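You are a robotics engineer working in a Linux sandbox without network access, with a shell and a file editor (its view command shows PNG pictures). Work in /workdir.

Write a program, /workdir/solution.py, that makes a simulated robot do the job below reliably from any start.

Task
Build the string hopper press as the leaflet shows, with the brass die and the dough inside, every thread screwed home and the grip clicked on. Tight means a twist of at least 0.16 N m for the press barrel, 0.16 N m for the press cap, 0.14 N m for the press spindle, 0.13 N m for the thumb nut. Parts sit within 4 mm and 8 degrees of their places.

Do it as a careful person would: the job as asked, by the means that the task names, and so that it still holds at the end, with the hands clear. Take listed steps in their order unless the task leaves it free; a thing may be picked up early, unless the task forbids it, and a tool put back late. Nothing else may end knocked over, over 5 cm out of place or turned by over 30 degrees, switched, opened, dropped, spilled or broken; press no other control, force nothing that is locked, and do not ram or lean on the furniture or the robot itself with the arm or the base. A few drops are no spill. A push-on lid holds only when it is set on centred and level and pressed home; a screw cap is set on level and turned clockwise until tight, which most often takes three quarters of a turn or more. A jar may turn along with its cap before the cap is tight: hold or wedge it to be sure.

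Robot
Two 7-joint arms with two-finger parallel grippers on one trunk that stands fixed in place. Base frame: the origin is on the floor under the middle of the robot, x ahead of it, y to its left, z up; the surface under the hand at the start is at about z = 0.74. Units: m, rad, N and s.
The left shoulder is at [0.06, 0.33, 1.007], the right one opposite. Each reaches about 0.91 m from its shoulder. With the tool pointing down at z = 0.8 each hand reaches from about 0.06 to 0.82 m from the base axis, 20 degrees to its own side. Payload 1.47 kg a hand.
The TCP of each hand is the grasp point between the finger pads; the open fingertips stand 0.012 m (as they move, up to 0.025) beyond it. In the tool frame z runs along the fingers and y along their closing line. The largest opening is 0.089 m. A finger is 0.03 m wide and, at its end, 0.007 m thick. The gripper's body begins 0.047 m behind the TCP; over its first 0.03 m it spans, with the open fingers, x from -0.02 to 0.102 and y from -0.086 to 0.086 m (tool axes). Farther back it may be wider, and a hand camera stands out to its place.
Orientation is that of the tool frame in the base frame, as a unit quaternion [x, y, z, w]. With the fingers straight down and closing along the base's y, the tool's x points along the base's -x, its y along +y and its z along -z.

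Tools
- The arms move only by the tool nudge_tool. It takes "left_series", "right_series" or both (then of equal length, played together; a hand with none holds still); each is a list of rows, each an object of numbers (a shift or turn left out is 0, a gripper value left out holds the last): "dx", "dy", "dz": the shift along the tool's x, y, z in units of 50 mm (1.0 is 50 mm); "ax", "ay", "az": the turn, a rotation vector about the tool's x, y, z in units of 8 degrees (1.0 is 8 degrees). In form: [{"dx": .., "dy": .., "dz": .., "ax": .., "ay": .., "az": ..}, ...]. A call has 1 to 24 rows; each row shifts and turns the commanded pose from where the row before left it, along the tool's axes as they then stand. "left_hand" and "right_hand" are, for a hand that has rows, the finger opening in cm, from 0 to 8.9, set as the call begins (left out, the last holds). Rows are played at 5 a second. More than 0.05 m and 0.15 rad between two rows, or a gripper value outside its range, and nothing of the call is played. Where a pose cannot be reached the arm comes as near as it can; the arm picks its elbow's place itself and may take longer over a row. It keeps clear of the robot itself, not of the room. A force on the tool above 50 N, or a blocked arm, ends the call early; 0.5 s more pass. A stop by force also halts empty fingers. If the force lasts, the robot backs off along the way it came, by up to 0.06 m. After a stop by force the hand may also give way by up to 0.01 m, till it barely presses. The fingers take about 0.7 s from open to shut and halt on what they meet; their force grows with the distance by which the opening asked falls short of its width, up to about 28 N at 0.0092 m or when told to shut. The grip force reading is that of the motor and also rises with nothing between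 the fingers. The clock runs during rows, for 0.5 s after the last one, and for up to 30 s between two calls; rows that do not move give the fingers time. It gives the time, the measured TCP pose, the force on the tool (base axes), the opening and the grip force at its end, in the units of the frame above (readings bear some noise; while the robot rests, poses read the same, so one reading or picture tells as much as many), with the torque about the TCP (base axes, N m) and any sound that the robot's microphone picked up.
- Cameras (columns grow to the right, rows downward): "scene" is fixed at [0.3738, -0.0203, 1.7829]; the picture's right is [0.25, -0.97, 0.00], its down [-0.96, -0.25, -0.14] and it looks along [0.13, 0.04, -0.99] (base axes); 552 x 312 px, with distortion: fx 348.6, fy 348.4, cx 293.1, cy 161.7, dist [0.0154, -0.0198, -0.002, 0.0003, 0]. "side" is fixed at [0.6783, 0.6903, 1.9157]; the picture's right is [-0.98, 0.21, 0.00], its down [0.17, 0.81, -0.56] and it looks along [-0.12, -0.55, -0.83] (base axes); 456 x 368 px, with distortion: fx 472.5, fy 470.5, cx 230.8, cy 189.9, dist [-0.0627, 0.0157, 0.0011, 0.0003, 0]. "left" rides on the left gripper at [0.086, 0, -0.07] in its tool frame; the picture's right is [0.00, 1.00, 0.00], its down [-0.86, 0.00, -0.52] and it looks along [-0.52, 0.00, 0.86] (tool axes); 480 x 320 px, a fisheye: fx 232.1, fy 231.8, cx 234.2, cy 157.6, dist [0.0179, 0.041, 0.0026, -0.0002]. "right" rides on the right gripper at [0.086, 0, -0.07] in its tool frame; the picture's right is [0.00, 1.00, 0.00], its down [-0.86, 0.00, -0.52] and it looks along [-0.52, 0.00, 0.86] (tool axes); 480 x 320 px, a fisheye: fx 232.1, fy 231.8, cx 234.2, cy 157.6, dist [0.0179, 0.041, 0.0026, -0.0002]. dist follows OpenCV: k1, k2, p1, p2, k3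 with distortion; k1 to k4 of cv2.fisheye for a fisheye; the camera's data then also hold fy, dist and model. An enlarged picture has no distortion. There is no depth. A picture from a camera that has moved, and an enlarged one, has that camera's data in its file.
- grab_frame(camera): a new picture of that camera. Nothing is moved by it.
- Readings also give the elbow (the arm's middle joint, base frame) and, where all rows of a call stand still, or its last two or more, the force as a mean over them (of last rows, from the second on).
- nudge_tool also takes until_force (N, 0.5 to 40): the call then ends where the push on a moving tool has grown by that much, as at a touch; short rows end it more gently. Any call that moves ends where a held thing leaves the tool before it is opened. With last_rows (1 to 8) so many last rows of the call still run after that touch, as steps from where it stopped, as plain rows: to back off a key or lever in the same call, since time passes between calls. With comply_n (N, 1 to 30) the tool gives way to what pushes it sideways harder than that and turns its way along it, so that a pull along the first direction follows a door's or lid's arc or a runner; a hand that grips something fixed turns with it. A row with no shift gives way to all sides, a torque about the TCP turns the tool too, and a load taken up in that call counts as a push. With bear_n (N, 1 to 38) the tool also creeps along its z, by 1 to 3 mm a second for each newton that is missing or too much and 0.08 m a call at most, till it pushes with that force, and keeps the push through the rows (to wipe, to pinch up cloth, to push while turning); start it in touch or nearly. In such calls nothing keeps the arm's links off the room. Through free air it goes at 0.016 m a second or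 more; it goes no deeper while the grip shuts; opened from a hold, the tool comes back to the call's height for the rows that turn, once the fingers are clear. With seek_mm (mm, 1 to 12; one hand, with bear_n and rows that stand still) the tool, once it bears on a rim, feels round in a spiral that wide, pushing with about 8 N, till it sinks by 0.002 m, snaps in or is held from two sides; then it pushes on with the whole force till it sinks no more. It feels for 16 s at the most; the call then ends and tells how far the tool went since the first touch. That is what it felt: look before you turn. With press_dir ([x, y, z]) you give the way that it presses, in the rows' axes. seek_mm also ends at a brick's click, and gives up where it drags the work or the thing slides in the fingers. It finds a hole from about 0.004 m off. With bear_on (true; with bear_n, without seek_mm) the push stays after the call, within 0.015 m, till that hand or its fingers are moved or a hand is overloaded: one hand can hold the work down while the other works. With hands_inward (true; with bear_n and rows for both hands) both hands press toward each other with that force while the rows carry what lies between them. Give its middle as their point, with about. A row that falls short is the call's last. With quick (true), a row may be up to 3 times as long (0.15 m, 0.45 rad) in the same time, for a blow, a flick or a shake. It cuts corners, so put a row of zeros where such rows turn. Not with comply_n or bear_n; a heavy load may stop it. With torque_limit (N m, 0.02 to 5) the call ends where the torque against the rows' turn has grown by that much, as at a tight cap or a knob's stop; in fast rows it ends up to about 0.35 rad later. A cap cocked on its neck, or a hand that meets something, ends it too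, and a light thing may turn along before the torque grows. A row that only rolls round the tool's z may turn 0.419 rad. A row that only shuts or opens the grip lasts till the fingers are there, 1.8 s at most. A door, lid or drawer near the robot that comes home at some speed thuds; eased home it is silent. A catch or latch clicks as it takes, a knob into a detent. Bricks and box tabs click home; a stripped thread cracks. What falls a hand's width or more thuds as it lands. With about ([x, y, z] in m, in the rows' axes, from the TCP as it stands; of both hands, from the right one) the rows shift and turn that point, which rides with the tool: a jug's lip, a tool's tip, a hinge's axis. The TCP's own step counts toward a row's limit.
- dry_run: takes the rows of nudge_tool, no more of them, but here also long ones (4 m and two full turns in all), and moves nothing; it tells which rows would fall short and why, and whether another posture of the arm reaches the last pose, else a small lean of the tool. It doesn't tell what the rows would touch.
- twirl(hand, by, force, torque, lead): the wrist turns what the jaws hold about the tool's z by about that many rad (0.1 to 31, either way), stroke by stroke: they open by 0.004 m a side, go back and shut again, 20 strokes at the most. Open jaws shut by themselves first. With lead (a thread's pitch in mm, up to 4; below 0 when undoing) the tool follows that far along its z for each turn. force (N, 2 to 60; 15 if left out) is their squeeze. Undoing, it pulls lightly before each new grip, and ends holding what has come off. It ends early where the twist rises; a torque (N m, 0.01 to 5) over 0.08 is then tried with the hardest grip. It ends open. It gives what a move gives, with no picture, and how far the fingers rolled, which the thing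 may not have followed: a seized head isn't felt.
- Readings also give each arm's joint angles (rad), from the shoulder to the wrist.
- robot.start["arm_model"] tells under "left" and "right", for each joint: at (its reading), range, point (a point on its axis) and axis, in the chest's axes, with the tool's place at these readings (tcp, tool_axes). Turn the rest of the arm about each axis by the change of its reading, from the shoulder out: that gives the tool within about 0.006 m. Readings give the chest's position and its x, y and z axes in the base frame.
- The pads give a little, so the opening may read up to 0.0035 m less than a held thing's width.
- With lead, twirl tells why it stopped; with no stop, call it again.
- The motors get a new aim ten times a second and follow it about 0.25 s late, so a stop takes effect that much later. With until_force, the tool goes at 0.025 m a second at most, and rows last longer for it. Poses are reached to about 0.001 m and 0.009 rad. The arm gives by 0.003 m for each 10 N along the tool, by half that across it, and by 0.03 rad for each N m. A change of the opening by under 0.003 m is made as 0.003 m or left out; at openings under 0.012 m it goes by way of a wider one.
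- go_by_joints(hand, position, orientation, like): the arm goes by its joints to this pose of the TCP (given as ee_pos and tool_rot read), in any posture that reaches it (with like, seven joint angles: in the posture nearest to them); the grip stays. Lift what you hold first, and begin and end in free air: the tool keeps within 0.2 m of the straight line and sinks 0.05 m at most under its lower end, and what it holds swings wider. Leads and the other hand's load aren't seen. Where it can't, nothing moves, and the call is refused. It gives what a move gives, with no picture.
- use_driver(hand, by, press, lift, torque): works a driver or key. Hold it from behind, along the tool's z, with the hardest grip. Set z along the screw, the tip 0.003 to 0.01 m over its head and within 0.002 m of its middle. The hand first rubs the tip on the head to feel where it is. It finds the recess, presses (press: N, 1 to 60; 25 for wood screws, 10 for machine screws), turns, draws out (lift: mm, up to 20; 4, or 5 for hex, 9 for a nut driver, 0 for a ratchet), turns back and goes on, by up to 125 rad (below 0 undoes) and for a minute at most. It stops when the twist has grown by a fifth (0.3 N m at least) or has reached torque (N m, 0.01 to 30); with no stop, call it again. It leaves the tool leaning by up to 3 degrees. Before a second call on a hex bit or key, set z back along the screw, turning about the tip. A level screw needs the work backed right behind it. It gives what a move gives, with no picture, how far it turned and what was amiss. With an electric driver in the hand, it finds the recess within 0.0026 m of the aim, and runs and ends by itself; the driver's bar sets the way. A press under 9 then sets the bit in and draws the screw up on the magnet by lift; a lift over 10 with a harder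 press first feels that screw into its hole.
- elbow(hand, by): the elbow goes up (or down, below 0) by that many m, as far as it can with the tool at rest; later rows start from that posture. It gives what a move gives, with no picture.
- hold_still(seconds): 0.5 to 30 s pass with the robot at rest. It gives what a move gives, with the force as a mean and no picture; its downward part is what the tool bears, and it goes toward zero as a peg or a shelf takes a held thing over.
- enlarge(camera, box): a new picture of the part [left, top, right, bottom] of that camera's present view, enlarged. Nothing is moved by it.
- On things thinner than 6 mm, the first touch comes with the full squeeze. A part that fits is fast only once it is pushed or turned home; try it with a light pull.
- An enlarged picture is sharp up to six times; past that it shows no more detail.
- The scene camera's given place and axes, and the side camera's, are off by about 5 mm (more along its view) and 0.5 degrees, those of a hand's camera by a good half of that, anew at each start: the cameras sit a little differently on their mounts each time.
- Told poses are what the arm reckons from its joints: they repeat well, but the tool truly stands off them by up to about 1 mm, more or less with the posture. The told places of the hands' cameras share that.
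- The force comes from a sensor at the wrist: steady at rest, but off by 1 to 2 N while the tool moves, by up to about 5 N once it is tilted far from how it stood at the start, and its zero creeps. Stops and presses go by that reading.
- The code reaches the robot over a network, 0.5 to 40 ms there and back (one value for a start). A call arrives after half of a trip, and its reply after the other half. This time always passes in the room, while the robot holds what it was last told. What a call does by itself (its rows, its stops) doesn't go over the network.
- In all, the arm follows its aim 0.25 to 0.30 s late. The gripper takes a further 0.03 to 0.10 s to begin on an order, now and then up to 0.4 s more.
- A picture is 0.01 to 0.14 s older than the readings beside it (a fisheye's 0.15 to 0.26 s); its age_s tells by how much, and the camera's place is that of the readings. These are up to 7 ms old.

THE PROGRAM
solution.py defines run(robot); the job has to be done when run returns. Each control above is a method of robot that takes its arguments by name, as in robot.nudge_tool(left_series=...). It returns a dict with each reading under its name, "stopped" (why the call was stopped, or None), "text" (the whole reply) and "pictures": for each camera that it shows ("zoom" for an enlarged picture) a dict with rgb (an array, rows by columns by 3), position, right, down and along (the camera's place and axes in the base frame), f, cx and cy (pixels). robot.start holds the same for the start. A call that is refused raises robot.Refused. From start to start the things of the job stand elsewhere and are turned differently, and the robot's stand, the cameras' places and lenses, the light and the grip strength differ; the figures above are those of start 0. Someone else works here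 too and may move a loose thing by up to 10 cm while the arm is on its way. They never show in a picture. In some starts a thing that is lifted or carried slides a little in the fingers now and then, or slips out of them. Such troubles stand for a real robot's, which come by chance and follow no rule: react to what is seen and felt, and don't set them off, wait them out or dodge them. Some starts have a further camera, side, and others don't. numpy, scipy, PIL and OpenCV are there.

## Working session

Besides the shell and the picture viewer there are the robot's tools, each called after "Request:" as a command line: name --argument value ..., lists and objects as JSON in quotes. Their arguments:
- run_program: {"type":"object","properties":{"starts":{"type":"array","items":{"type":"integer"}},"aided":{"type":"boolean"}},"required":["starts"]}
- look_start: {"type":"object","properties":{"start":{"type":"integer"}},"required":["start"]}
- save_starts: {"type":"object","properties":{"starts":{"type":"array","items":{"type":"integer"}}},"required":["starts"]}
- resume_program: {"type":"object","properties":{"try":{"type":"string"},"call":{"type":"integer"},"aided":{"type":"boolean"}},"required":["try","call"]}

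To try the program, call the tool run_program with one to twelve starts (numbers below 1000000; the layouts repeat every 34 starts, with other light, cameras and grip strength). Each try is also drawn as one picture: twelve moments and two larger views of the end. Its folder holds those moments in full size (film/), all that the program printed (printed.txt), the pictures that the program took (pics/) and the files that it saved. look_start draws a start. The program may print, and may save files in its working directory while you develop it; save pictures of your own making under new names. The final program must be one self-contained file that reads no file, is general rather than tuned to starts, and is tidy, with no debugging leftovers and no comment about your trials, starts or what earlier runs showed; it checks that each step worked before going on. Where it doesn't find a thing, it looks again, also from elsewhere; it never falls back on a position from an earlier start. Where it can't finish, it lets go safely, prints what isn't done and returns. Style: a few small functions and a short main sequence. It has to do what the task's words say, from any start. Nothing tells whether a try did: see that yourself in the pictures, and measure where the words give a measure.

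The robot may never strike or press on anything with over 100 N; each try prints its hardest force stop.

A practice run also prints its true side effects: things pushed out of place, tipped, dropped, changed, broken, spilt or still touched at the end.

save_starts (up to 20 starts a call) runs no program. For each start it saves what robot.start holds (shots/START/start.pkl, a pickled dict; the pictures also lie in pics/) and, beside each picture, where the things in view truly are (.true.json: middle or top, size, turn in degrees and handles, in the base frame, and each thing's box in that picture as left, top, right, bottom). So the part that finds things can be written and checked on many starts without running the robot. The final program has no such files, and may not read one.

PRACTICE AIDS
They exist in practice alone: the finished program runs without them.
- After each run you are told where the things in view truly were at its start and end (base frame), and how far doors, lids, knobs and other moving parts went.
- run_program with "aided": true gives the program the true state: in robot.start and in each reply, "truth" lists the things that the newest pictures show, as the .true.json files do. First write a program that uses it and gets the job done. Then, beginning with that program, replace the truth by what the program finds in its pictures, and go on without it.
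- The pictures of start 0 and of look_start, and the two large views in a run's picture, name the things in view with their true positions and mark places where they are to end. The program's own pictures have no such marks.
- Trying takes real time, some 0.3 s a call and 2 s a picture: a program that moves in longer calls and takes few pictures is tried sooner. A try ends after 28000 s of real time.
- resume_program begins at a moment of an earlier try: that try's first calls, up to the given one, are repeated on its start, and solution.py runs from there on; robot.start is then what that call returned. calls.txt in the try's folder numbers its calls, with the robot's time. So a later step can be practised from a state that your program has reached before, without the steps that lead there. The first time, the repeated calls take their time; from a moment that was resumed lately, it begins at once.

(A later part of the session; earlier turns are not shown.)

```bash
cd /workdir && cat src/50_job.py && cat dev/hook.py && cat dev/x1.py
```

```text
# ---------------------------------------------------------------- looking

BOARD_SPOTS = [(0.67, 0.28), (0.67, -0.28), (0.67, 0)]
SURVEYS = ((BOARD_SPOTS, 0), (BOARD_SPOTS[::-1], 0.2), ([(0.76, 0.13), (0.76, -0.13)], 0),
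           ([(0.42, -0.3), (0.42, 0), (0.42, 0.3)], 0), ([(0.62, 0.55), (0.62, -0.55)], 0))
SURE = {"brass": 0.55, "pale": 0.36, "red": 0.42, "iron": 0.6}


def overviews(cell, spots, back):
    """Pictures of these places on the table, from high above and so far back."""
    points = [np.array([*spot, BOARD_TOP]) for spot in spots]
    offsets = 0.45 * unit(0.45 * Z - (back + np.array([[0], [0.08], [0.16]])) * X)
    return [cell.arms_for(point - MM * Y)[0].look_from(point, 0.27, offsets, np.array([0, 2, 4])) for point in points]


def calibrate(arm):
    """Learns how the hand's camera sits, from pictures of the stand with the wrist turned five ways."""
    neck, views = apply(arm.cell.places[STAND], 0.092 * Z), []
    out = unit((neck - arm.shoulder) * (X + Y))
    for roll, height, back, least in ((-110, 0.06, 0, 0), (0, 0.06, 0, 0), (110, 0.06, 0, 0),
                                      (0, 0.15, 0.05, 0), (0, 0.08, 0, 25)):
        leans = least + np.arange(0, 48, 12)
        axes = turn(np.cross(out, Z) * leans[:, None] * DEG) @ frame(-Z, turn(Z * roll * DEG) @ out)
        arm.go(pose(neck + height * Z - back * out, axes), leans / 10)
        arm.stay(opening=WIDE)
        views.append(arm.look(neck, 0.05))
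    arm.lens.correction = np.eye(4)
    score, where = fit(STAND, arm.cell.places[STAND], views, 0.012, (20, 1, 0.05, 0.01), calibrate=True)
    if score < SURE["iron"]:
        raise Trouble("the stand is not where it was")
    move_press(arm.cell, where)


def move_press(cell, stand):
    shift = stand[:3, 3] - cell.places[STAND][:3, 3]
    cell.places.update({thing: shifted(where, shift) for thing, where in cell.places.items() if cell.on_press(thing)})


def find_loose_things(cell, views):
    """Finds all that is not yet on the press. As long as something is missing, it looks from further
    viewpoints, and thinks again about what it was not sure of."""
    sought = [thing for thing in LOOSE if not cell.on_press(thing)]
    for more in SURVEYS:
        views = views if more is SURVEYS[0] else views + overviews(cell, *more)
        for thing in sought:
            cell.places.pop(thing, None)
        scores = recognise(sought, views, cell.places, cell.refuted)
        if len(scores) == len(sought):
            return
        sought = [thing for thing in sought if scores.get(thing, 0) < 0.8]


def set_up(cell):
    """Finds everything, and has both cameras calibrated."""
    cell.places = {TABLE: pose(TABLE_TOP * Z)}
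    views = overviews(cell, *SURVEYS[0])
    cell.places[STAND] = cell.places[LEGS] = find_stand(views)
    cell.places.update(find_furniture(views))
    for arm in cell.arms[::-1]:
        calibrate(arm)
    cell.places[BOARD] = cell.places[SOCKET] = fit(BOARD, cell.places[BOARD], views, 0.01, (30, 0.01, 0.01, 10))[1]
    find_loose_things(cell, views)


def survey(cell):
    """Finds the press and the loose things anew."""
    views = overviews(cell, *SURVEYS[0])
    stand = find_stand(views)
    if norm((stand - cell.places[STAND])[:2, 3]) > 2.5 * MM:
        move_press(cell, stand)
        inspect(cell.arms[1], STAND)
    find_loose_things(cell, views)


def close_views(arm, thing):
    """Two pictures of the thing from near by, each aslant to its axis."""
    where = arm.cell.places[thing]
    middle, skin = apply(where, thing.middle), apply(where, thing.skin)
    upper = skin[np.argsort(-skin[:, 2])[:len(skin) // 3:3]]
    offsets = np.vstack([0.23 * (heading(np.arange(12) * 30 * DEG) * np.sin(tilt) + Z * np.cos(tilt))
                         for tilt in np.array([25, 38, 50]) * DEG])
    slant = np.arccos(np.abs(unit(offsets) @ where[:3, 2]))
    costs = (np.abs(slant - 38 * DEG) / (25 * DEG) + 0.4 * arm.cell.chance.random(len(offsets))
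             + 6 * hidden(upper, middle + offsets, arm.cell.all_but(thing)))
    one = arm.look_from(middle, thing.radius + 0.02, offsets, costs)
    costs += np.maximum(55 * DEG - angle_between(offsets, one.eye - middle), 0) / (8 * DEG)
    return [one, arm.look_from(middle, thing.radius + 0.02, offsets, costs)]


def sightings(cell, thing, views):
    """Rated poses of a thing that was last seen loose, or on the press; there it is likeliest upright."""
    where = cell.places[thing]
    if thing is STAND or not cell.on_press(thing):
        return candidates(thing, views, cell.places, 0 if thing is STAND else 5, [where])
    found = candidates(thing, views, cell.places, 0, [] if thing in cell.mounted else [where])
    for height, angle in itertools.product({thing.seat, thing.home}, range(-36, 37, 18) if thing.folds else [0]):
        upright = pose(seat(cell, thing, height)[:3, 3], frame(Z, turn(Z * angle * DEG) @ where[:3, 0]))
        score, upright = fit(thing, upright, views, 3.5 * MM, (1.5, 2, 0.3, 10))
        found.append((score + 0.12, thing, upright))
    lowest = apply(seat(cell, thing, thing.home - 3.5), thing.middle)[2]
    return [(score - 0.4 * (apply(where, thing.middle)[2] < lowest), thing, where) for score, _, where in found]


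def inspect(arm, thing):
    """Measures the thing's pose from near by, and that of its loose neighbours."""
    cell, views = arm.cell, close_views(arm, thing)
    score, _, where = max(sightings(cell, thing, views), key=first)
    if score < SURE[thing.stuff]:
        if thing not in cell.mounted:
            cell.refuted.append((thing, apply(cell.places.pop(thing), thing.middle)))
        raise Trouble(f"the {thing.name} is not where it was")
    if thing is STAND:
        return move_press(cell, where)
    if thing is DOUGH and where[:3, 2] @ (unit(arm.shoulder - where[:3, 3]) * (X + Y) / 2 + Z) < 0:
        where = flipped(thing, where)
    cell.places[thing] = where
    for other, at in cell.all_but(thing).items():
        if other in LOOSE and not cell.on_press(other) and norm((at - where)[:3, 3]) < 0.1:
            score, at = fit(other, at, views, 5 * MM, (3, 1, 3, 3))
            if score > SURE[other.stuff] + 0.15:
                cell.places[other] = at


def is_at(cell, part, height, within):
    """Whether the part was seen upright on the press at that height, within so many mm."""
    where = cell.places[part]
    off = where[:3, 3] - seat(cell, part, height)[:3, 3]
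    tilt = angle_between(where[:3, 2], Z) / DEG
    return norm(off[:2]) < 3.5 * MM and abs(off[2]) < within * MM and tilt < (13 if part.radius < 0.02 or part is CRANK else 7)


def measure_load(arm):
    """Finds how the part sits in the fingers: it may have slid on their pads, or swung between them."""
    part, held, closing = arm.load.part, arm.held, arm.tool[:3, 1]
    views = [arm.look(apply(held, part.middle), part.radius + 0.012)]
    score, where = fit(part, held, views, 3 * MM, (1.5, 0.3, 1, 2), closing)
    if score < SURE[part.stuff] + 0.25:
        pinch = apply(arm.tool, (fingertip(arm.opening) - 0.008) * Z)
        slid = [shifted(turned(held, closing * angle * DEG, pinch), -drop * MM * Z)
                for angle in range(-36, 37, 12) for drop in (0, 6)]
        better, there = max((fit(part, guess, views, 5 * MM, (3, 0.3, 1, 5), closing) for guess in slid), key=first)
        score, where = (better, there) if better > score + 0.16 else (score, where)
    if score < SURE[part.stuff] - 0.2:
        raise Trouble(f"the {part.name} is not in the fingers as it was")
    arm.load = arm.load._replace(grip=inverse(where) @ arm.tool)


def measure_press(arm, part):
    """Measures, from where the hand is, the part onto which this one goes."""
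    cell, below = arm.cell, part.onto
    view = arm.look(seat(cell, part, part.sunk)[:3, 3], 0.045)
    score, where = fit(below, cell.places[below], [view], 4 * MM, (3, 0.3, 0.01, 1))
    if score < SURE[below.stuff] - 0.15:
        raise Trouble(f"the {below.name} is not where it was")
    cell.places[below] = where


# ---------------------------------------------------------------- handling

def come_to(arm, tool):
    """Travels to a pose that has been planned as free."""
    arm.other.park()
    joints, awkward = arm.solve(tool[None])
    if np.isinf(awkward[0]):
        raise Trouble(f"out of the {arm.name} arm's reach")
    arm.travel(joints[0])


def approach(arm, hold):
    """Brings the open fingers round the part, after a last look at it."""
    part, places = hold.part, arm.cell.places
    arm.stay(opening=hold.opening)
    come_to(arm, backed(places[part] @ hold.grip, STANDOFF))
    arm.stay()
    view = arm.look(apply(places[part], part.middle), part.radius + 0.012)
    score, places[part] = fit(part, places[part], [view], 3 * MM, (2, 0.3, 0.5, 1))
    if score < SURE[part.stuff] - 0.15:
        raise Trouble(f"the {part.name} is not where it was")
    goal = places[part] @ hold.grip
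    arm.line(backed(goal, STANDOFF - 0.01))
    if arm.line(goal, step=0.005, until_force=5) and norm((arm.tool - goal)[:3, 3]) > 2.5 * MM:
        raise Trouble(f"the fingers met something beside the {part.name}")


def grasp(arm, hold):
    """Takes hold of the part; the dough gently."""
    approach(arm, hold)
    soft = hold.part is DOUGH
    if arm.stay(2, opening=hold.width - 4.6 * MM if soft else 0):
        arm.stay(2, opening=hold.width - 4.6 * MM if soft else 0)
    if arm.read("grip_force") < 1 if soft else not -4.5 * MM < arm.opening - hold.width < 2.5 * MM:
        arm.stay(opening=hold.opening)
        raise Trouble(f"the fingers missed the {hold.part.name}")
    arm.load = hold._replace(grip=inverse(arm.cell.places.pop(hold.part)) @ arm.tool)


def back_off(arm):
    """Draws the empty hand back. If the fingers catch on something, it tries them narrower and wider."""
    goal, opening = backed(arm.tool, STANDOFF), arm.opening
    for change in (0, -0.008, 0.01):
        if change:
            arm.stay(2, opening=np.clip(opening + change, 0, WIDE))
        if not arm.line(goal, step=0.005, until_force=7):
            return
    raise Trouble(f"the {arm.name} hand is caught")


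def release(arm):
    """Lets go of the load and backs off."""
    hold, arm.cell.places[arm.load.part] = arm.load, arm.held
    arm.load = None
    arm.stay(2, opening=hold.opening)
    back_off(arm)


def pick(cell, part):
    """Lifts the part with the arm that can do so best, and gives that arm."""
    ways = []
    for arm in cell.arms_for(cell.places[part][:3, 3]):
        arm.other.park()
        cost, hold = plan_hold(arm, part)
        if hold and cost < 8 and part is not STAND and plan_seat(arm, hold) is None:
            cost += 8
        ways.append((cost + len(ways), arm, hold))
        if cost < 6.5:
            break
    _, arm, hold = min(ways, key=first)
    if hold is None:
        raise Trouble(f"no way to take hold of the {part.name}")
    grasp(arm, hold)
    if part is not STAND:
        arm.line(shifted(arm.tool, LIFT * Z), step=0.012)
    return arm


def set_down(arm):
    """Puts the load on a free spot, turned as far toward upright as the wrist allows."""
    goal = plan_rest(arm) @ arm.load.grip
    come_to(arm, shifted(goal, LIFT * Z))
    arm.line(shifted(goal, 0.012 * Z), step=0.012)
    arm.line(shifted(goal, -2 * MM * Z), step=0.004, until_force=3.5)
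    release(arm)


def lower(arm, goal):
    """Lowers the load into its place, feeling round for it if it meets the rim. Tells whether it sank."""
    part = arm.load.part
    for attempt in range(3):
        height = arm.held[2, 3] - goal[2, 3]
        arm.line(shifted(arm.tool, -(height + (part.sunk == part.seat) * 2 * MM) * Z), step=0.004, until_force=3.5)
        off = (arm.held - goal)[:3, 3]
        if off[2] < 2.6 * MM or norm(off[:2]) > 5 * MM or part is DOUGH or attempt == 2:
            break
        arm.stay(3, bear_n=8, seek_mm=4, press_dir=(-Z @ arm.tool[:3, :3]).tolist())
    return off[2] < 2.6 * MM and norm(off[:2]) < 10 * MM


def hover(arm, goal):
    """Carries the load to near its place on the press, such that the camera sees both."""
    part, grip = arm.load[:2]
    entry = shifted(goal, (part.entry - part.sunk) * MM * Z)
    steps = np.arange(-0.075, 0.08, 0.025)
    shifts = np.array(list(itertools.product(steps, steps, (0.03, 0.06))))
    tools = shifted(entry @ grip, shifts)
    rim = apply(inverse(tools), entry[:3, 3] + circle(part.bands[0].radius * MM + 0.004, -0.005, 0.01))
    in_hand = {hand_shape(round(arm.opening / MM))[0]: np.eye(4), part: inverse(grip)}
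    astray = angle_between(rim.mean(axis=1) - arm.camera[:3, 3], arm.camera[:3, 2]) / (25 * DEG)
    arm.go(tools, 5 * hidden(rim, arm.camera[:3, 3], in_hand, 3 * MM) + astray**4 + norm(shifts) / 0.05)
    arm.stay()


def set_on(arm, goal):
    """Sets the load on the press, near the goal. Beside the press, both are measured from the one camera."""
    cell, part = arm.cell, arm.load.part
    rise = (part.entry - part.sunk) * MM
    for twist in (0, 4, -4, 0):
        hover(arm, goal)
        measure_load(arm)
        if angle_between(arm.held[:3, 2], Z) > 30 * DEG:
            raise Trouble(f"the {part.name} has turned in the fingers")
        measure_press(arm, part)
        poses = seats(cell, part)[0]
        goal = poses[(poses[:, :3, 0] @ arm.held[:3, 0]).argmax()]
        goal = pose(goal[:3, 3], goal[:3, :3] @ turn(Z * twist * DEG) if part is CRANK else frame(Z, arm.held[:3, 0]))
        for height in (rise + 0.025, rise + 6 * MM, rise + 4 * MM):
            arm.line(shifted(goal @ arm.load.grip, height * Z), step=0.012)
        if lower(arm, goal):
            astray = norm((arm.held - goal)[:2, 3]) > 3 * MM
            release(arm)
            cell.places[part] = shifted(goal, (part.seat - part.sunk) * MM * Z)
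            if astray:
                inspect(arm, STAND)
            return
        arm.line(shifted(arm.tool, (rise + 0.02) * Z), step=0.012)
    raise Trouble(f"the {part.name} does not go on")


def bring_near(cell):
    """Slides the stand, which is too heavy to lift, as far as it takes to work on it from above."""
    stand = cell.places[STAND][:3, 3]
    shifts = np.array(list(itertools.product(np.arange(-0.15, 0.05, 0.005), np.arange(-0.15, 0.15, 0.005), [0])))
    beyond = np.max([norm((stand + shifts - arm.shoulder) * (X + Y)) - reach
                     for arm, reach in zip(cell.arms, (0.67, 0.635))], axis=0)
    paths = stand + shifts[:, None] * np.linspace(0, 1, 16)[:, None] + 5 * MM * Z
    room = distance_to(cell.all_but(TABLE, BOARD, STAND, LEGS), paths, 0.1)
    overhang = BOARD.distance(apply(inverse(cell.places[BOARD]), stand + shifts)[:, None] * (X + Y) + circle(0.065, 0, 0.03))
    free = (room.min(axis=1) >= min(0.088, room[0, 0] - MM)) & (overhang.max(axis=1) < MM)
    shift = shifts[np.argmin(np.where(free, 8 * np.maximum(beyond, 0), 9) + norm(shifts))]
    if norm(shift) > 0.02 and cell.mounted == [STAND, LEGS]:
        arm = pick(cell, STAND)
        try:
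            arm.line(shifted(arm.tool, shift), step=0.008)
        finally:
            cell.places[LEGS] = pose([*arm.held[:2, 3], stand[2]])
            release(arm)
            cell.places[STAND] = cell.places[LEGS]
        inspect(arm, STAND)


def from_above(cell, part, grip, width):
    """The arm and the hold, turned about the part's axis, with which the part is best reached from above."""
    grips, opening = spins(24) @ grip, min(width + 0.012, WIDE)
    for arm in sorted(cell.arms, key=lambda arm: norm(arm.tool[:3, 3] - cell.places[part][:3, 3])):
        arm.other.park()
        tools = cell.places[part] @ grips
        cost, k = choose(arm, tools, np.abs(arm.solve(tools)[0][:, 6]) / 2, width, opening, cell.all_but(part))
        if np.isfinite(cost):
            return arm, Hold(part, grips[k], width, opening)
    raise Trouble(f"the {part.name} is out of reach")


def screw(cell, part):
    """Turns the part till it is tight. Gives the arm that did so."""
    band = part.bands[0]
    height = max(band.low + 1.5, band.high - 22) * MM + fingertip(2 * band.radius * MM)
    arm, hold = from_above(cell, part, pose(height * Z, frame(-Z, X)), 2 * band.radius * MM)
    approach(arm, hold)
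    start = arm.tool
    for _ in range(4):
        text = cell.call("twirl", hand=arm.name, by=20, force=20, torque=part.twist, lead=part.pitch)["text"]
        if "stopped" in text:
            break
    cell.places[part] = shifted(cell.places[part], (arm.tool - start)[2, 3] * Z)
    back_off(arm)
    if "rose to the torque" not in text:
        raise Trouble(f"the {part.name} does not get tight")
    return arm


def click(cell, part):
    """Presses the part down with shut fingers till it is heard to snap. Gives the arm that did so."""
    arm, hold = from_above(cell, part, pose((part.hull[:, 2].max() + 0.008 + fingertip(0)) * Z, frame(-Z, X)), 0)
    above = cell.places[part] @ hold.grip
    arm.stay(opening=0)
    come_to(arm, backed(above, STANDOFF))
    arm.line(above, step=0.012)
    for force in (14, 24, 36):
        if "snap" not in cell.heard:
            arm.line(shifted(above, -0.03 * Z), step=0.002, until_force=force)
            arm.line(above, step=0.005)
    arm.line(backed(above, STANDOFF), step=0.015)
    if "snap" not in cell.heard:
        raise Trouble(f"the {part.name} does not click")
    return arm


# ---------------------------------------------------------------- the job

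def place(cell, part):
    """Gets the part from wherever it lies to its seat on the press."""
    if part not in cell.places:
        cell.places[part] = seat(cell, part, part.seat)
    arm = cell.arms_for(cell.places[part][:3, 3])[0]
    for _ in range(6):
        inspect(arm, part)
        if is_at(cell, part, (part.seat + part.home) / 2, 3 + (part.seat - part.home) / 2):
            return
        arm = pick(cell, part)
        goal = plan_seat(arm, arm.load)
        if goal is None:
            set_down(arm)
        else:
            set_on(arm, goal)
    raise Trouble(f"the {part.name} does not stay in place")


def mount(cell, part):
    """Does one step of the leaflet and checks it."""
    bring_near(cell)
    if part is GRIP:
        inspect(cell.arms[1], CRANK)
    place(cell, part)
    if part.pitch or part is GRIP:
        cell.places[part] = pose(cell.places[part][:3, 3], frame(Z, cell.places[part][:3, 0]))
        inspect((screw if part.pitch else click)(cell, part), part)
        if not is_at(cell, part, part.home, 2.5):
            raise Trouble(f"the {part.name} is not home")
    if part is not CRANK:
        cell.places[part] = pose(cell.places[part][:3, 3], frame(Z, cell.places[part][:3, 0]))
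    cell.mounted.append(part)


def clear_hands(cell):
    """Sets down what the hands hold and parks them."""
    for arm in cell.arms:
        if np.abs(arm.joints - PARKED).max() > 0.3:
            if arm.load and arm.opening > arm.load.width - 6 * MM and arm.read("grip_force") > 0.5:
                arm.line(shifted(arm.tool, 0.03 * Z), step=0.012)
                set_down(arm)
            elif arm.tool[2, 3] < 1.05:
                arm.load = None
                back_off(arm)
            arm.load = None
            arm.park()


def persist(cell, step, *arguments):
    """Does a step; after a mishap, clears the hands, looks round and does it again. Tells whether it worked."""
    for attempt in range(12):
        try:
            if attempt:
                clear_hands(cell)
                if step is not set_up:
                    survey(cell)
            step(cell, *arguments)
            return True
        except (Trouble, cell.robot.Refused) as trouble:
            print(f"Trouble: {trouble}")
    return False


def run(robot):
    cell = Cell(robot)
    if not (persist(cell, set_up) and all(persist(cell, mount, part) for part in PARTS)):
        print("Not done:", ", ".join(part.name for part in PARTS if part not in cell.mounted))
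    persist(cell, clear_hands)


# ---- dev hooks
import pickle, time, traceback, os
np.set_printoptions(precision=1, suppress=True, linewidth=200)
_CELL=[None]; _REC=[]; _LOG=open('log.txt','w')
def log(*a):
    print(f"[{_CELL[0].reading['t']:.0f}s #{_CELL[0].n}]",*a,file=_LOG,flush=True)
_print=print
def print(*a,**k):
    if 'file' not in k and _CELL[0]: log('PRINT',*a,[round(x.opening*1000,1) for x in _CELL[0].arms]); a=(f"[{_CELL[0].reading['t']:.0f}s #{_CELL[0].n}]",*a)
    _print(*a,**k)
_ci=Cell.__init__
def _init(s,r): s.n=0; s.truth={}; _CELL[0]=s; _ci(s,r)
Cell.__init__=_init
_cc=Cell.call
def _call(s,c,**a):
    s.n+=1
    try: r=_cc(s,c,**a)
    except s.robot.Refused as e: log('refused',c,str(e)[:150]); raise
    for t in r.get('truth',[]): s.truth[t['name']]=t
    if r.get('stopped'): log('  stop',c,r['stopped'][:60] if 'as was asked' in r['stopped'] else r['stopped'][:150])
    if 'seek_mm' in a: log('  seek',[l for l in r['text'].splitlines() if 'touch' in l])
    x=[l for l in r['text'].splitlines() if 'heard' in l or (c=='twirl' and ('rolled' in l or 'stopped' in l))]
    if x: log('  ',x)
    if c=='enlarge': s.last=r['pictures']['zoom']['rgb']
    return r
Cell.call=_call
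_look=Arm.look; _RGB={}
def _l(s,*a):
    v=_look(s,*a); v.colours=v.colours.view(_Tag); v.colours.png=cv2.imencode('.png',s.cell.last)[1]; return v
class _Tag(np.ndarray):
    def __array_wrap__(s,o,*a,**k): return np.asarray(o)
    def __getitem__(s,k): return np.asarray(s)[k]
Arm.look=_l
def _d(w): return f"{w[:3,3]*1000} tilt {angle_between(w[:3,2],Z)/DEG:.1f} yaw {np.arctan2(w[1,0],w[0,0])/DEG:.0f}"
_TN={'brass die':'brass die','barrel':'press barrel','dough':'rice dough roll','piston':'press piston','cap':'press cap','spindle':'press spindle','crank':'press crank','thumb nut':'thumb nut','grip':'crank grip','stand':'press stand'}
def _err(thing,w):
    t=_CELL[0].truth.get(_TN.get(thing.name))
    if not t or 'centre' not in t: return ''
    return f"ERR {(apply(w,thing.middle)-np.array(t['centre']))*1000}"
_fs=fit
def _keep(tag,thing,guess,where,score,views):
    _REC.append(dict(tag=tag,n=_CELL[0].n,thing=thing.name,guess=guess,where=where,score=score,truth=_CELL[0].truth.get(_TN.get(thing.name)),
      places={t.name:w for t,w in views[0].places.items()},
      views=[dict(jpg=v.colours.png,corr=v.lens.correction,board=v.lens.board_colour,told=v.told,focus=v.focus,centre=v.centre,tool=v.hand[1],opening=round(2000*v.hand[0].solids[0].high[1]*-1)) for v in views]))
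_fit=fit; _depth=[0]
def fit(thing,where,views,*a,**k):
    s,w=_fit(thing,where,views,*a,**k); who=traceback.extract_stack(limit=2)[0].name
    if who=='<genexpr>' and traceback.extract_stack(limit=3)[0].name=='measure_load': _ALT.append((s,w))
    if who in ('approach','measure_load','measure_press','calibrate'):
        log(f'  fit {who} {thing.name} {s:.2f} moved',(apply(w,thing.middle)-apply(where,thing.middle))*1000,'turned',where[:3,:3]@turn_between(where,w)/DEG,_err(thing,w)); _keep(who,thing,where,w,s,views)
    if who=='sightings' and thing in _CELL[0].places and _CELL[0].on_press(thing): _UP.append((s,thing,w,views,where))
    return s,w
_UP=[]; _ALT=[]
_ml=measure_load
def _m(arm):
    _ALT.clear(); p=arm.load.part
    try: _ml(arm)
    finally:
        if _ALT: s,w=max(_ALT,key=first); log(f'  alt {s:.2f}',_d(w),_err(p,w),'truth tilt',_CELL[0].truth.get(_TN[p.name],{}).get('tilt'),'TAKEN'*bool(np.allclose(w,arm.held)))
measure_load=_m
_cand=candidates
def candidates(thing,views,places,count,expected=()):
    c=_cand(thing,views,places,count,expected)
    if len(expected):
        b=max(c,key=first); log('  seen',thing.name,[round(float(x[0]),2) for x in c],_d(b[2]),'moved',(apply(b[2],thing.middle)-apply(expected[0],thing.middle))*1000,_err(thing,b[2])); _keep('inspect',thing,expected[0],b[2],b[0],views)
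    elif c:
        b=max(c,key=first); _SUR.append(f'{thing.name[-5:]} {b[0]:.2f} {_err(thing,b[2])[4:]}')
        if thing is not STAR_DIE and _CELL[0].truth and norm(np.array(_CELL[0].truth.get(_TN[thing.name],{}).get('centre',[0,0,0]))-apply(b[2],thing.middle))>0.015: _keep('survey',thing,b[2],b[2],b[0],views)
    return c
_SUR=[]
def _sur(r,*a):
    s='; '.join(_SUR)+' FOUND '+str([t.name for t in r]); _SUR.clear(); return s
def _wrap(name,show=None):
    f=globals()[name]
    def g(*a,**k):
        t=time.process_time(); 
        if not show: log(name,*[x.name for x in a if hasattr(x,'name')])
        r=f(*a,**k)
        if show: log(name,*[x.name for x in a if hasattr(x,'name')],show(r,*a),f'cpu {time.process_time()-t:.0f}')
        return r
    globals()[name]=g
def _h(r,arm,part):
    if r[1] is None: return 'none'
    g=r[1].grip; t=arm.cell.places[part]@g
    return f"cost {r[0]:.1f} w {r[1].width*1000:.0f}/{r[1].opening*1000:.0f} lean {angle_between(t[:3,2],-Z)/DEG:.0f} slant {angle_between(g[:3,2],-Z)/DEG:.0f} tip {apply(g,fingertip(r[1].width)*Z)*1000}"
for n in ('mount','set_down','set_on','screw','click','survey','clear_hands'): _wrap(n)
_wrap('plan_hold',_h); _wrap('plan_rest',lambda r,a:_d(r)); _wrap('plan_seat',lambda r,a,h:None if r is None else _d(r))
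_wrap('lower',lambda r,a,g:f"{r} off {(a.held-g)[:3,3]*1000} force {a.read('contact_force')}")
_wrap('grasp',lambda r,a,h:f"w {a.opening*1000:.1f} f {a.read('grip_force')}")
_wrap('recognise',_sur)
_insp=inspect
def inspect(arm,thing):
    _UP.clear()
    try: _insp(arm,thing)
    finally:
        if _UP: s,t,w,v,g=max(_UP,key=first); log('  upright',t.name,f'{s:.2f}',_d(w),_err(t,w)); _keep('upright',t,g,w,s,v) if thing in _CELL[0].mounted else None
_run=run
def run(robot):
    try: _run(robot)
    finally:
        pickle.dump(_REC,open('rec.pkl','wb')); log('end','MB',__import__('resource').getrusage(0).ru_maxrss//1000,[t.name for t in _CELL[0].mounted][2:])

def run(robot):
    np.set_printoptions(precision=1, suppress=True)
    def get(r): return pose(r['right_ee_pos'], Rotation.from_quat(r['right_tool_rot']).as_matrix())
    class C: pass
    cell=Cell.__new__(Cell); cell.robot,cell.reading,cell.heard=robot,robot.start,''
    arm=Arm.__new__(Arm); arm.cell,arm.name=cell,'right'
    def truth():
        r=cell.call('enlarge',camera='right',box=[150,60,330,240]); T={t['name']:t for t in r['truth']}
        g=T['crank grip']; return f"crank {T['press crank']['yaw']} nut {T.get('thumb nut',{}).get('yaw')} grip-tool {(np.array(g['centre'])-arm.tool[:3,3])*1000} tilt {g.get('tilt')}"
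    home=arm.tool; print(truth())
    for bear,ang in ((2,0),(2,120),(2,240),(3,60),(3,180),(3,300),(5,90)):
        arm.line(shifted(home,2.5*MM*heading(ang*DEG)),step=0.003)
        a=arm.tool
        arm.line(shifted(arm.tool,-0.012*Z),step=0.001,until_force=2)
        s=f"bear {bear} ang {ang} off {(a-home)[:3,3]*1000} touch {(arm.tool-home)[:3,3]*1000} {arm.read('contact_force')}"
        t=cell.reading['t']
        why=arm.stay(3,bear_n=bear,seek_mm=4,press_dir=(-Z @ arm.tool[:3, :3]).tolist())
        print(s,'->',(arm.tool-home)[:3,3]*1000,arm.read('contact_force'),f"{cell.reading['t']-t:.0f}s",why and why[30:75],truth())
        arm.line(shifted(arm.tool,(home-arm.tool)[2,3]*Z),step=0.004)
```

```bash
cd /workdir && grep -h "PRINT" runs/02[6-8]_*/log.txt | cut -c1-170 | head -50; cat dev/ed.py; grep -n "" runs/028_start16/log.txt | sed -n '/#42[0-9]/,$p' | cut -c1-200 | tail -50
```

```text
[102s #56] PRINT Trouble: the fingers missed the brass die
[208s #114] PRINT Trouble: the fingers missed the barrel
[264s #141] PRINT Trouble: the fingers missed the barrel
[322s #168] PRINT Trouble: the fingers missed the barrel
[379s #195] PRINT Trouble: the fingers missed the barrel
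[437s #222] PRINT Trouble: the fingers missed the barrel
[500s #249] PRINT Trouble: the fingers missed the barrel
[500s #249] PRINT Not done: barrel, dough, piston, cap, spindle, crank, thumb nut, grip
[189s #110] PRINT Trouble: the brass die is not where it was
[222s #122] PRINT Trouble: no free way for the left arm
[489s #238] PRINT Trouble: no way to take hold of the dough
[551s #270] PRINT Trouble: no way to take hold of the dough
[618s #302] PRINT Trouble: no way to take hold of the dough
[684s #334] PRINT Trouble: no way to take hold of the dough
[1040s #426] PRINT Trouble: the crank is not where it was
[392s #205] PRINT Trouble: the piston is not where it was
[455s #247] PRINT Trouble: the piston is not where it was
[528s #289] PRINT Trouble: the piston is not where it was
[624s #355] PRINT Trouble: the piston is not where it was
[688s #397] PRINT Trouble: the piston is not where it was
[145s #90] PRINT Trouble: the brass die is not where it was
[177s #102] PRINT Trouble: no free way for the left arm
[215s #120] PRINT Trouble: the barrel is not where it was
[430s #213] PRINT Trouble: stopped in row 4 (left hand): the held thing left the tool; the commanded pose is now the measured one
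[571s #291] PRINT Trouble: stopped in row 4 (left hand): the arm was blocked (hand on something outside); the commanded pose is now the measured one
[572s #292] PRINT Trouble: stopped in row 3 (left hand): the arm was blocked (hand on something outside); the commanded pose is now the measured one
[574s #293] PRINT Trouble: stopped in row 3 (left hand): the arm was blocked (hand on something outside); the commanded pose is now the measured one
[577s #294] PRINT Trouble: stopped in row 3 (left hand): the arm was blocked (hand on something outside); the commanded pose is now the measured one
[579s #296] PRINT Trouble: stopped (left hand): the arm was blocked (hand on something outside); the commanded pose is now the measured one
[1211s #573] PRINT Trouble: stopped (right hand): the arm was blocked; the commanded pose is now the measured one
[1213s #574] PRINT Trouble: stopped in row 3 (right hand): the arm was blocked (hand on something outside); the commanded pose is now the measured one
[1214s #575] PRINT Trouble: stopped in row 3 (right hand): the arm was blocked (hand on something outside); the commanded pose is now the measured one
[1215s #576] PRINT Trouble: stopped in row 3 (right hand): the arm was blocked (hand on something outside); the commanded pose is now the measured one
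[1216s #577] PRINT Trouble: stopped in row 1 (right hand): the arm was blocked; the commanded pose is now the measured one
[1218s #578] PRINT Trouble: stopped in row 3 (right hand): the arm was blocked (hand on something outside); the commanded pose is now the measured one
[1218s #578] PRINT Not done: thumb nut, grip
[1219s #579] PRINT Trouble: stopped in row 3 (right hand): the arm was blocked (hand on something outside); the commanded pose is now the measured one
[1220s #580] PRINT Trouble: stopped in row 3 (right hand): the arm was blocked (hand on something outside); the commanded pose is now the measured one
[1222s #581] PRINT Trouble: stopped in row 3 (right hand): the arm was blocked (hand on something outside); the commanded pose is now the measured one
[1223s #582] PRINT Trouble: stopped in row 3 (right hand): the arm was blocked (hand on something outside); the commanded pose is now the measured one
[1224s #583] PRINT Trouble: stopped in row 3 (right hand): the arm was blocked (hand on something outside); the commanded pose is now the measured one
[1225s #584] PRINT Trouble: stopped in row 3 (right hand): the arm was blocked (hand on something outside); the commanded pose is now the measured one
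[192s #113] PRINT Trouble: the brass die is not where it was
[264s #143] PRINT Trouble: the barrel is not where it was
[832s #395] PRINT Trouble: the thumb nut is not where it was
[892s #431] PRINT Trouble: the spindle is not where it was
[1229s #544] PRINT Trouble: the crank is not where it was
[1308s #592] PRINT Trouble: the crank is not where it was
[1513s #736] PRINT Trouble: the grip does not stay in place
[251s #119] PRINT Trouble: the barrel is not where it was [87.6, 88.8]
def edit(p,*pairs):
    import glob; p=glob.glob(f'/workdir/src/{p}*')[0] if p.isdigit() else p
    s=open(p).read()
    for a,b in pairs:
        assert s.count(a)==1,(p,a,s.count(a)); s=s.replace(a,b)
    open(p,'w').write(s)
def between(p,a,b,new):
    import glob; p=glob.glob(f'/workdir/src/{p}*')[0] if p.isdigit() else p
    s=open(p).read(); i=s.index(a); j=s.index(b,i) if b else len(s); open(p,'w').write(s[:i]+new+s[j:])
166:[1020s #420]   seen thumb nut [0.67, 0.39] [613.3 -48.4 978.4] tilt 1.1 yaw 58 moved [ 0.3 -0.4 -1. ] ERR [ 0.2 -1.2 -0.7]
167:[1020s #420]   upright thumb nut 0.66 [613.2 -48.2 978.4] tilt 0.0 yaw 58 ERR [ 0.2 -1.2 -0.7]
168:[1020s #420] mount grip
169:[1028s #426]   upright crank 0.88 [613.7 -48.2 966.7] tilt 0.0 yaw -156 ERR [-0.4 -0.6 -0.8]
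170:[1028s #426] PRINT Trouble: no free way for the right arm [88.4, 88.1]
171:[1028s #426] clear_hands
172:[1037s #428] survey
173:[1048s #438] recognise grip 0.75 [0.9 2.2 3.4]; r die 0.70  FOUND ['grip', 'star die'] cpu 1
174:[1048s #438] mount grip
175:[1056s #444]   upright crank 0.96 [613.6 -48.2 966.7] tilt 0.1 yaw -157 ERR [-0.6 -0.5 -0.8]
176:[1064s #451]   seen grip [0.41, 0.83, 0.73, 0.83, 0.73, 0.73, 0.74, 0.83, 0.83, 0.83, 0.62, 0.62, 0.62] [ 666.6 -390.7  750.5] tilt 87.9 yaw 95 moved [-1.4 -2.5 -3.3] ERR [-0.5 -0.3  0.1]
177:[1064s #451] plan_hold right grip cost 4.4 w 22/34 lean 13 slant 75 tip [-0.2 -3.9 16.5] cpu 4
178:[1064s #451] plan_seat right [560.3 -71.1 978.1] tilt 0.0 yaw 83 cpu 0
179:[1074s #455]   fit approach grip 0.74 moved [0.1 0.  0. ] turned [ 0. -0.  0.] ERR [-0.4 -0.3  0.1]
180:[1078s #458] grasp right w 22.1 f 28.1 cpu 0
181:[1080s #459] plan_seat right [560.3 -71.1 978.1] tilt 0.0 yaw -157 cpu 0
182:[1080s #459] set_on right
183:[1085s #462]   fit measure_load grip 0.49 moved [ 0.2 -0.4 -0.1] turned [ 0.8  0.2 -0. ] ERR [ 0.7 -0.4 -1.1]
184:[1085s #462]   alt 0.53 [ 607.5 -137.9 1025.2] tilt 22.8 yaw -157 ERR [-0.2  2.   1.9] truth tilt 1 
185:[1085s #463]   fit measure_press crank 0.76 moved [-0.1  2.   0. ] turned [-0.   0.  -0.8] ERR [ 0.3 -0.5 -0.7]
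186:[1092s #467] lower right True off [-0.2  0.4  0.1] force [ 0.8  0.9 -0.2] cpu 0
187:[1099s #474] refused go_by_joints it found no way there; nothing moved
188:[1103s #478]   seen grip [0.6, 0.53] [560.2 -67.4 974.6] tilt 2.0 yaw -162 moved [-0.1  0.8 -1.5] ERR [-0.1 -0.9 -1.4]
189:[1103s #478]   upright grip 0.60 [559.8 -68.4 974.4] tilt 0.0 yaw -160 ERR [-0.2 -1.4 -1.6]
190:[1103s #478] click grip
191:[1111s #482]   stop nudge_tool stopped in row 10 (right hand): the force on the tool change
192:[1115s #484]   stop nudge_tool stopped in row 14 (right hand): the force on the tool change
193:[1115s #484]    ['heard: snap']
194:[1124s #492]   seen grip [0.64, 0.54] [559.2 -68.6 974. ] tilt 0.3 yaw -155 moved [-0.5 -0.3 -0.4] ERR [-0.7 -1.7 -1. ]
195:[1124s #492]   upright grip 0.64 [559.3 -68.7 974. ] tilt 0.0 yaw -163 ERR [-0.7 -1.7 -1. ]
196:[1124s #492] clear_hands
197:[1127s #493] end MB 583 ['brass die', 'barrel', 'dough', 'piston', 'cap', 'spindle', 'crank', 'thumb nut', 'grip']
```

```bash
cd /workdir && grep -h "PRINT" runs/02[7-8]_*/log.txt | grep "left the" | cut -c1-190 | head -50; grep -h "alt " runs/028*/log.txt | cut -c1-200 | head -40
```

```text
[100s #57] PRINT Trouble: stopped (left hand): the held thing left the tool; the commanded pose is now the measured one [0.0, 88.7]
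[208s #107] PRINT Trouble: stopped in row 4 (left hand): the held thing left the tool; the commanded pose is now the measured one [4.8, 88.7]
[327s #162] PRINT Trouble: stopped (left hand): the held thing left the tool; the commanded pose is now the measured one [0.0, 88.7]
[394s #191] PRINT Trouble: stopped (left hand): the held thing left the tool; the commanded pose is now the measured one [0.0, 88.7]
[770s #384] PRINT Trouble: stopped in row 5 (left hand): the held thing left the tool; the commanded pose is now the measured one [0.0, 88.7]
[847s #381] PRINT Trouble: stopped (right hand): the held thing left the tool; the commanded pose is now the measured one [88.0, 0.0]
[776s #350] PRINT Trouble: stopped (right hand): the held thing left the tool; the commanded pose is now the measured one [88.1, 0.0]
[930s #377] PRINT Trouble: stopped (right hand): the held thing left the tool; the commanded pose is now the measured one [88.0, 0.0]
[439s #227] PRINT Trouble: stopped in row 5 (right hand): the held thing left the tool; the commanded pose is now the measured one [87.7, 0.0]
[315s #154]   alt 0.63 [644.7  80.2 946.6] tilt 24.4 yaw -29 ERR [-3.8 -5.5  0.6] truth tilt 180 
[796s #363]   alt 0.73 [ 601.4   -5.8 1020.2] tilt 0.3 yaw -62 ERR [ 0.4 -0.8  0.2] truth tilt 0 
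[1019s #419]   alt 0.63 [ 509.7   35.7 1027.6] tilt 25.9 yaw 57 ERR [ 3.6 -2.   0.9] truth tilt 3 
[359s #180]   alt 0.58 [623.7  25.3 948.4] tilt 38.7 yaw 7 ERR [-4.6  9.2 -1.4] truth tilt 0 TAKEN
[422s #216]   alt 0.66 [574.4 -87.  944.5] tilt 24.3 yaw 121 ERR [ 6.5  4.5 -2.5] truth tilt 0 
[470s #249]   alt 0.58 [606.8 -44.2 941.2] tilt 1.1 yaw -119 ERR [-3.   0.7 -4.1] truth tilt 0 
[902s #426]   alt 0.64 [ 635.1  -71.2 1020.3] tilt 1.1 yaw 9 ERR [ 0.3 -0.3 -0.7] truth tilt 1 
[1125s #481]   alt 0.60 [ 637.3 -128.4 1022. ] tilt 2.1 yaw -176 ERR [0.3 0.  0. ] truth tilt 0 
[276s #140]   alt 0.42 [587.7 -79.  942.8] tilt 8.6 yaw -34 ERR [-0.1 -3.7 -2.4] truth tilt 0 
[841s #391]   alt 0.63 [ 587.   -48.4 1020.9] tilt 0.3 yaw 58 ERR [-0.  -0.5 -0.2] truth tilt 0 
[1085s #462]   alt 0.53 [ 607.5 -137.9 1025.2] tilt 22.8 yaw -157 ERR [-0.2  2.   1.9] truth tilt 1 
[330s #160]   alt 0.51 [626.8  52.5 943.3] tilt 25.0 yaw 5 ERR [ 0.2 -7.2 -3.7] truth tilt 180 
[827s #373]   alt 0.38 [ 531.2   17.6 1014.5] tilt 2.2 yaw 61 ERR [ 1.9 -2.3 -4.5] truth tilt 0 
[887s #410]   alt 0.68 [ 602.7   18.7 1020.5] tilt 1.2 yaw 61 ERR [ 0.8 -0.2 -1.6] truth tilt 1 
[1118s #466]   alt 0.61 [ 496.1   45.8 1020.9] tilt 3.6 yaw 57 ERR [ 0.2  0.2 -0.1] truth tilt 0 
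[277s #136]   alt 0.42 [602.7  28.4 941.6] tilt 0.8 yaw 30 ERR [ 0.8  4.1 -3.4] truth tilt 0 
[508s #247]   alt 0.69 [533.9  19.1 964.5] tilt 7.8 yaw 124 ERR [-0.1 -0.7 -2.2] truth tilt 7 TAKEN
[715s #325]   alt 0.59 [ 576.4   -0.5 1021.7] tilt 0.1 yaw 11 ERR [ 0.3 -1.5 -1.4] truth tilt 1 
[982s #413]   alt 0.55 [ 602.1  -72.5 1027.7] tilt 31.3 yaw -174 ERR [-0.5  1.8  2.2] truth tilt 1 
[352s #167]   alt 0.49 [660.9  53.4 947.8] tilt 22.8 yaw 150 ERR [-2.1 -5.7  1.1] truth tilt 180 
[394s #198]   alt 0.72 [641.5  18.9 939.5] tilt 9.5 yaw -30 ERR [ 1.1 -0.6 -3.9] truth tilt 0 
[686s #331]   alt 0.71 [546.   10.5 963.9] tilt 6.4 yaw 153 ERR [ 0.5 -1.1 -2.7] truth tilt 5 TAKEN
[896s #409]   alt 0.68 [ 590.6   15.9 1020.5] tilt 0.5 yaw 26 ERR [ 0.7 -1.1 -0.5] truth tilt 1 
[1151s #483]   alt 0.69 [ 500.    74.7 1023.9] tilt 14.0 yaw 83 ERR [ 1.9 -0.9  0.4] truth tilt 1 TAKEN
[1179s #494]   alt 0.47 [ 533.2   73.9 1032.6] tilt 35.3 yaw 84 ERR [ 5.5 -1.1 -2.5] truth tilt 1 
```

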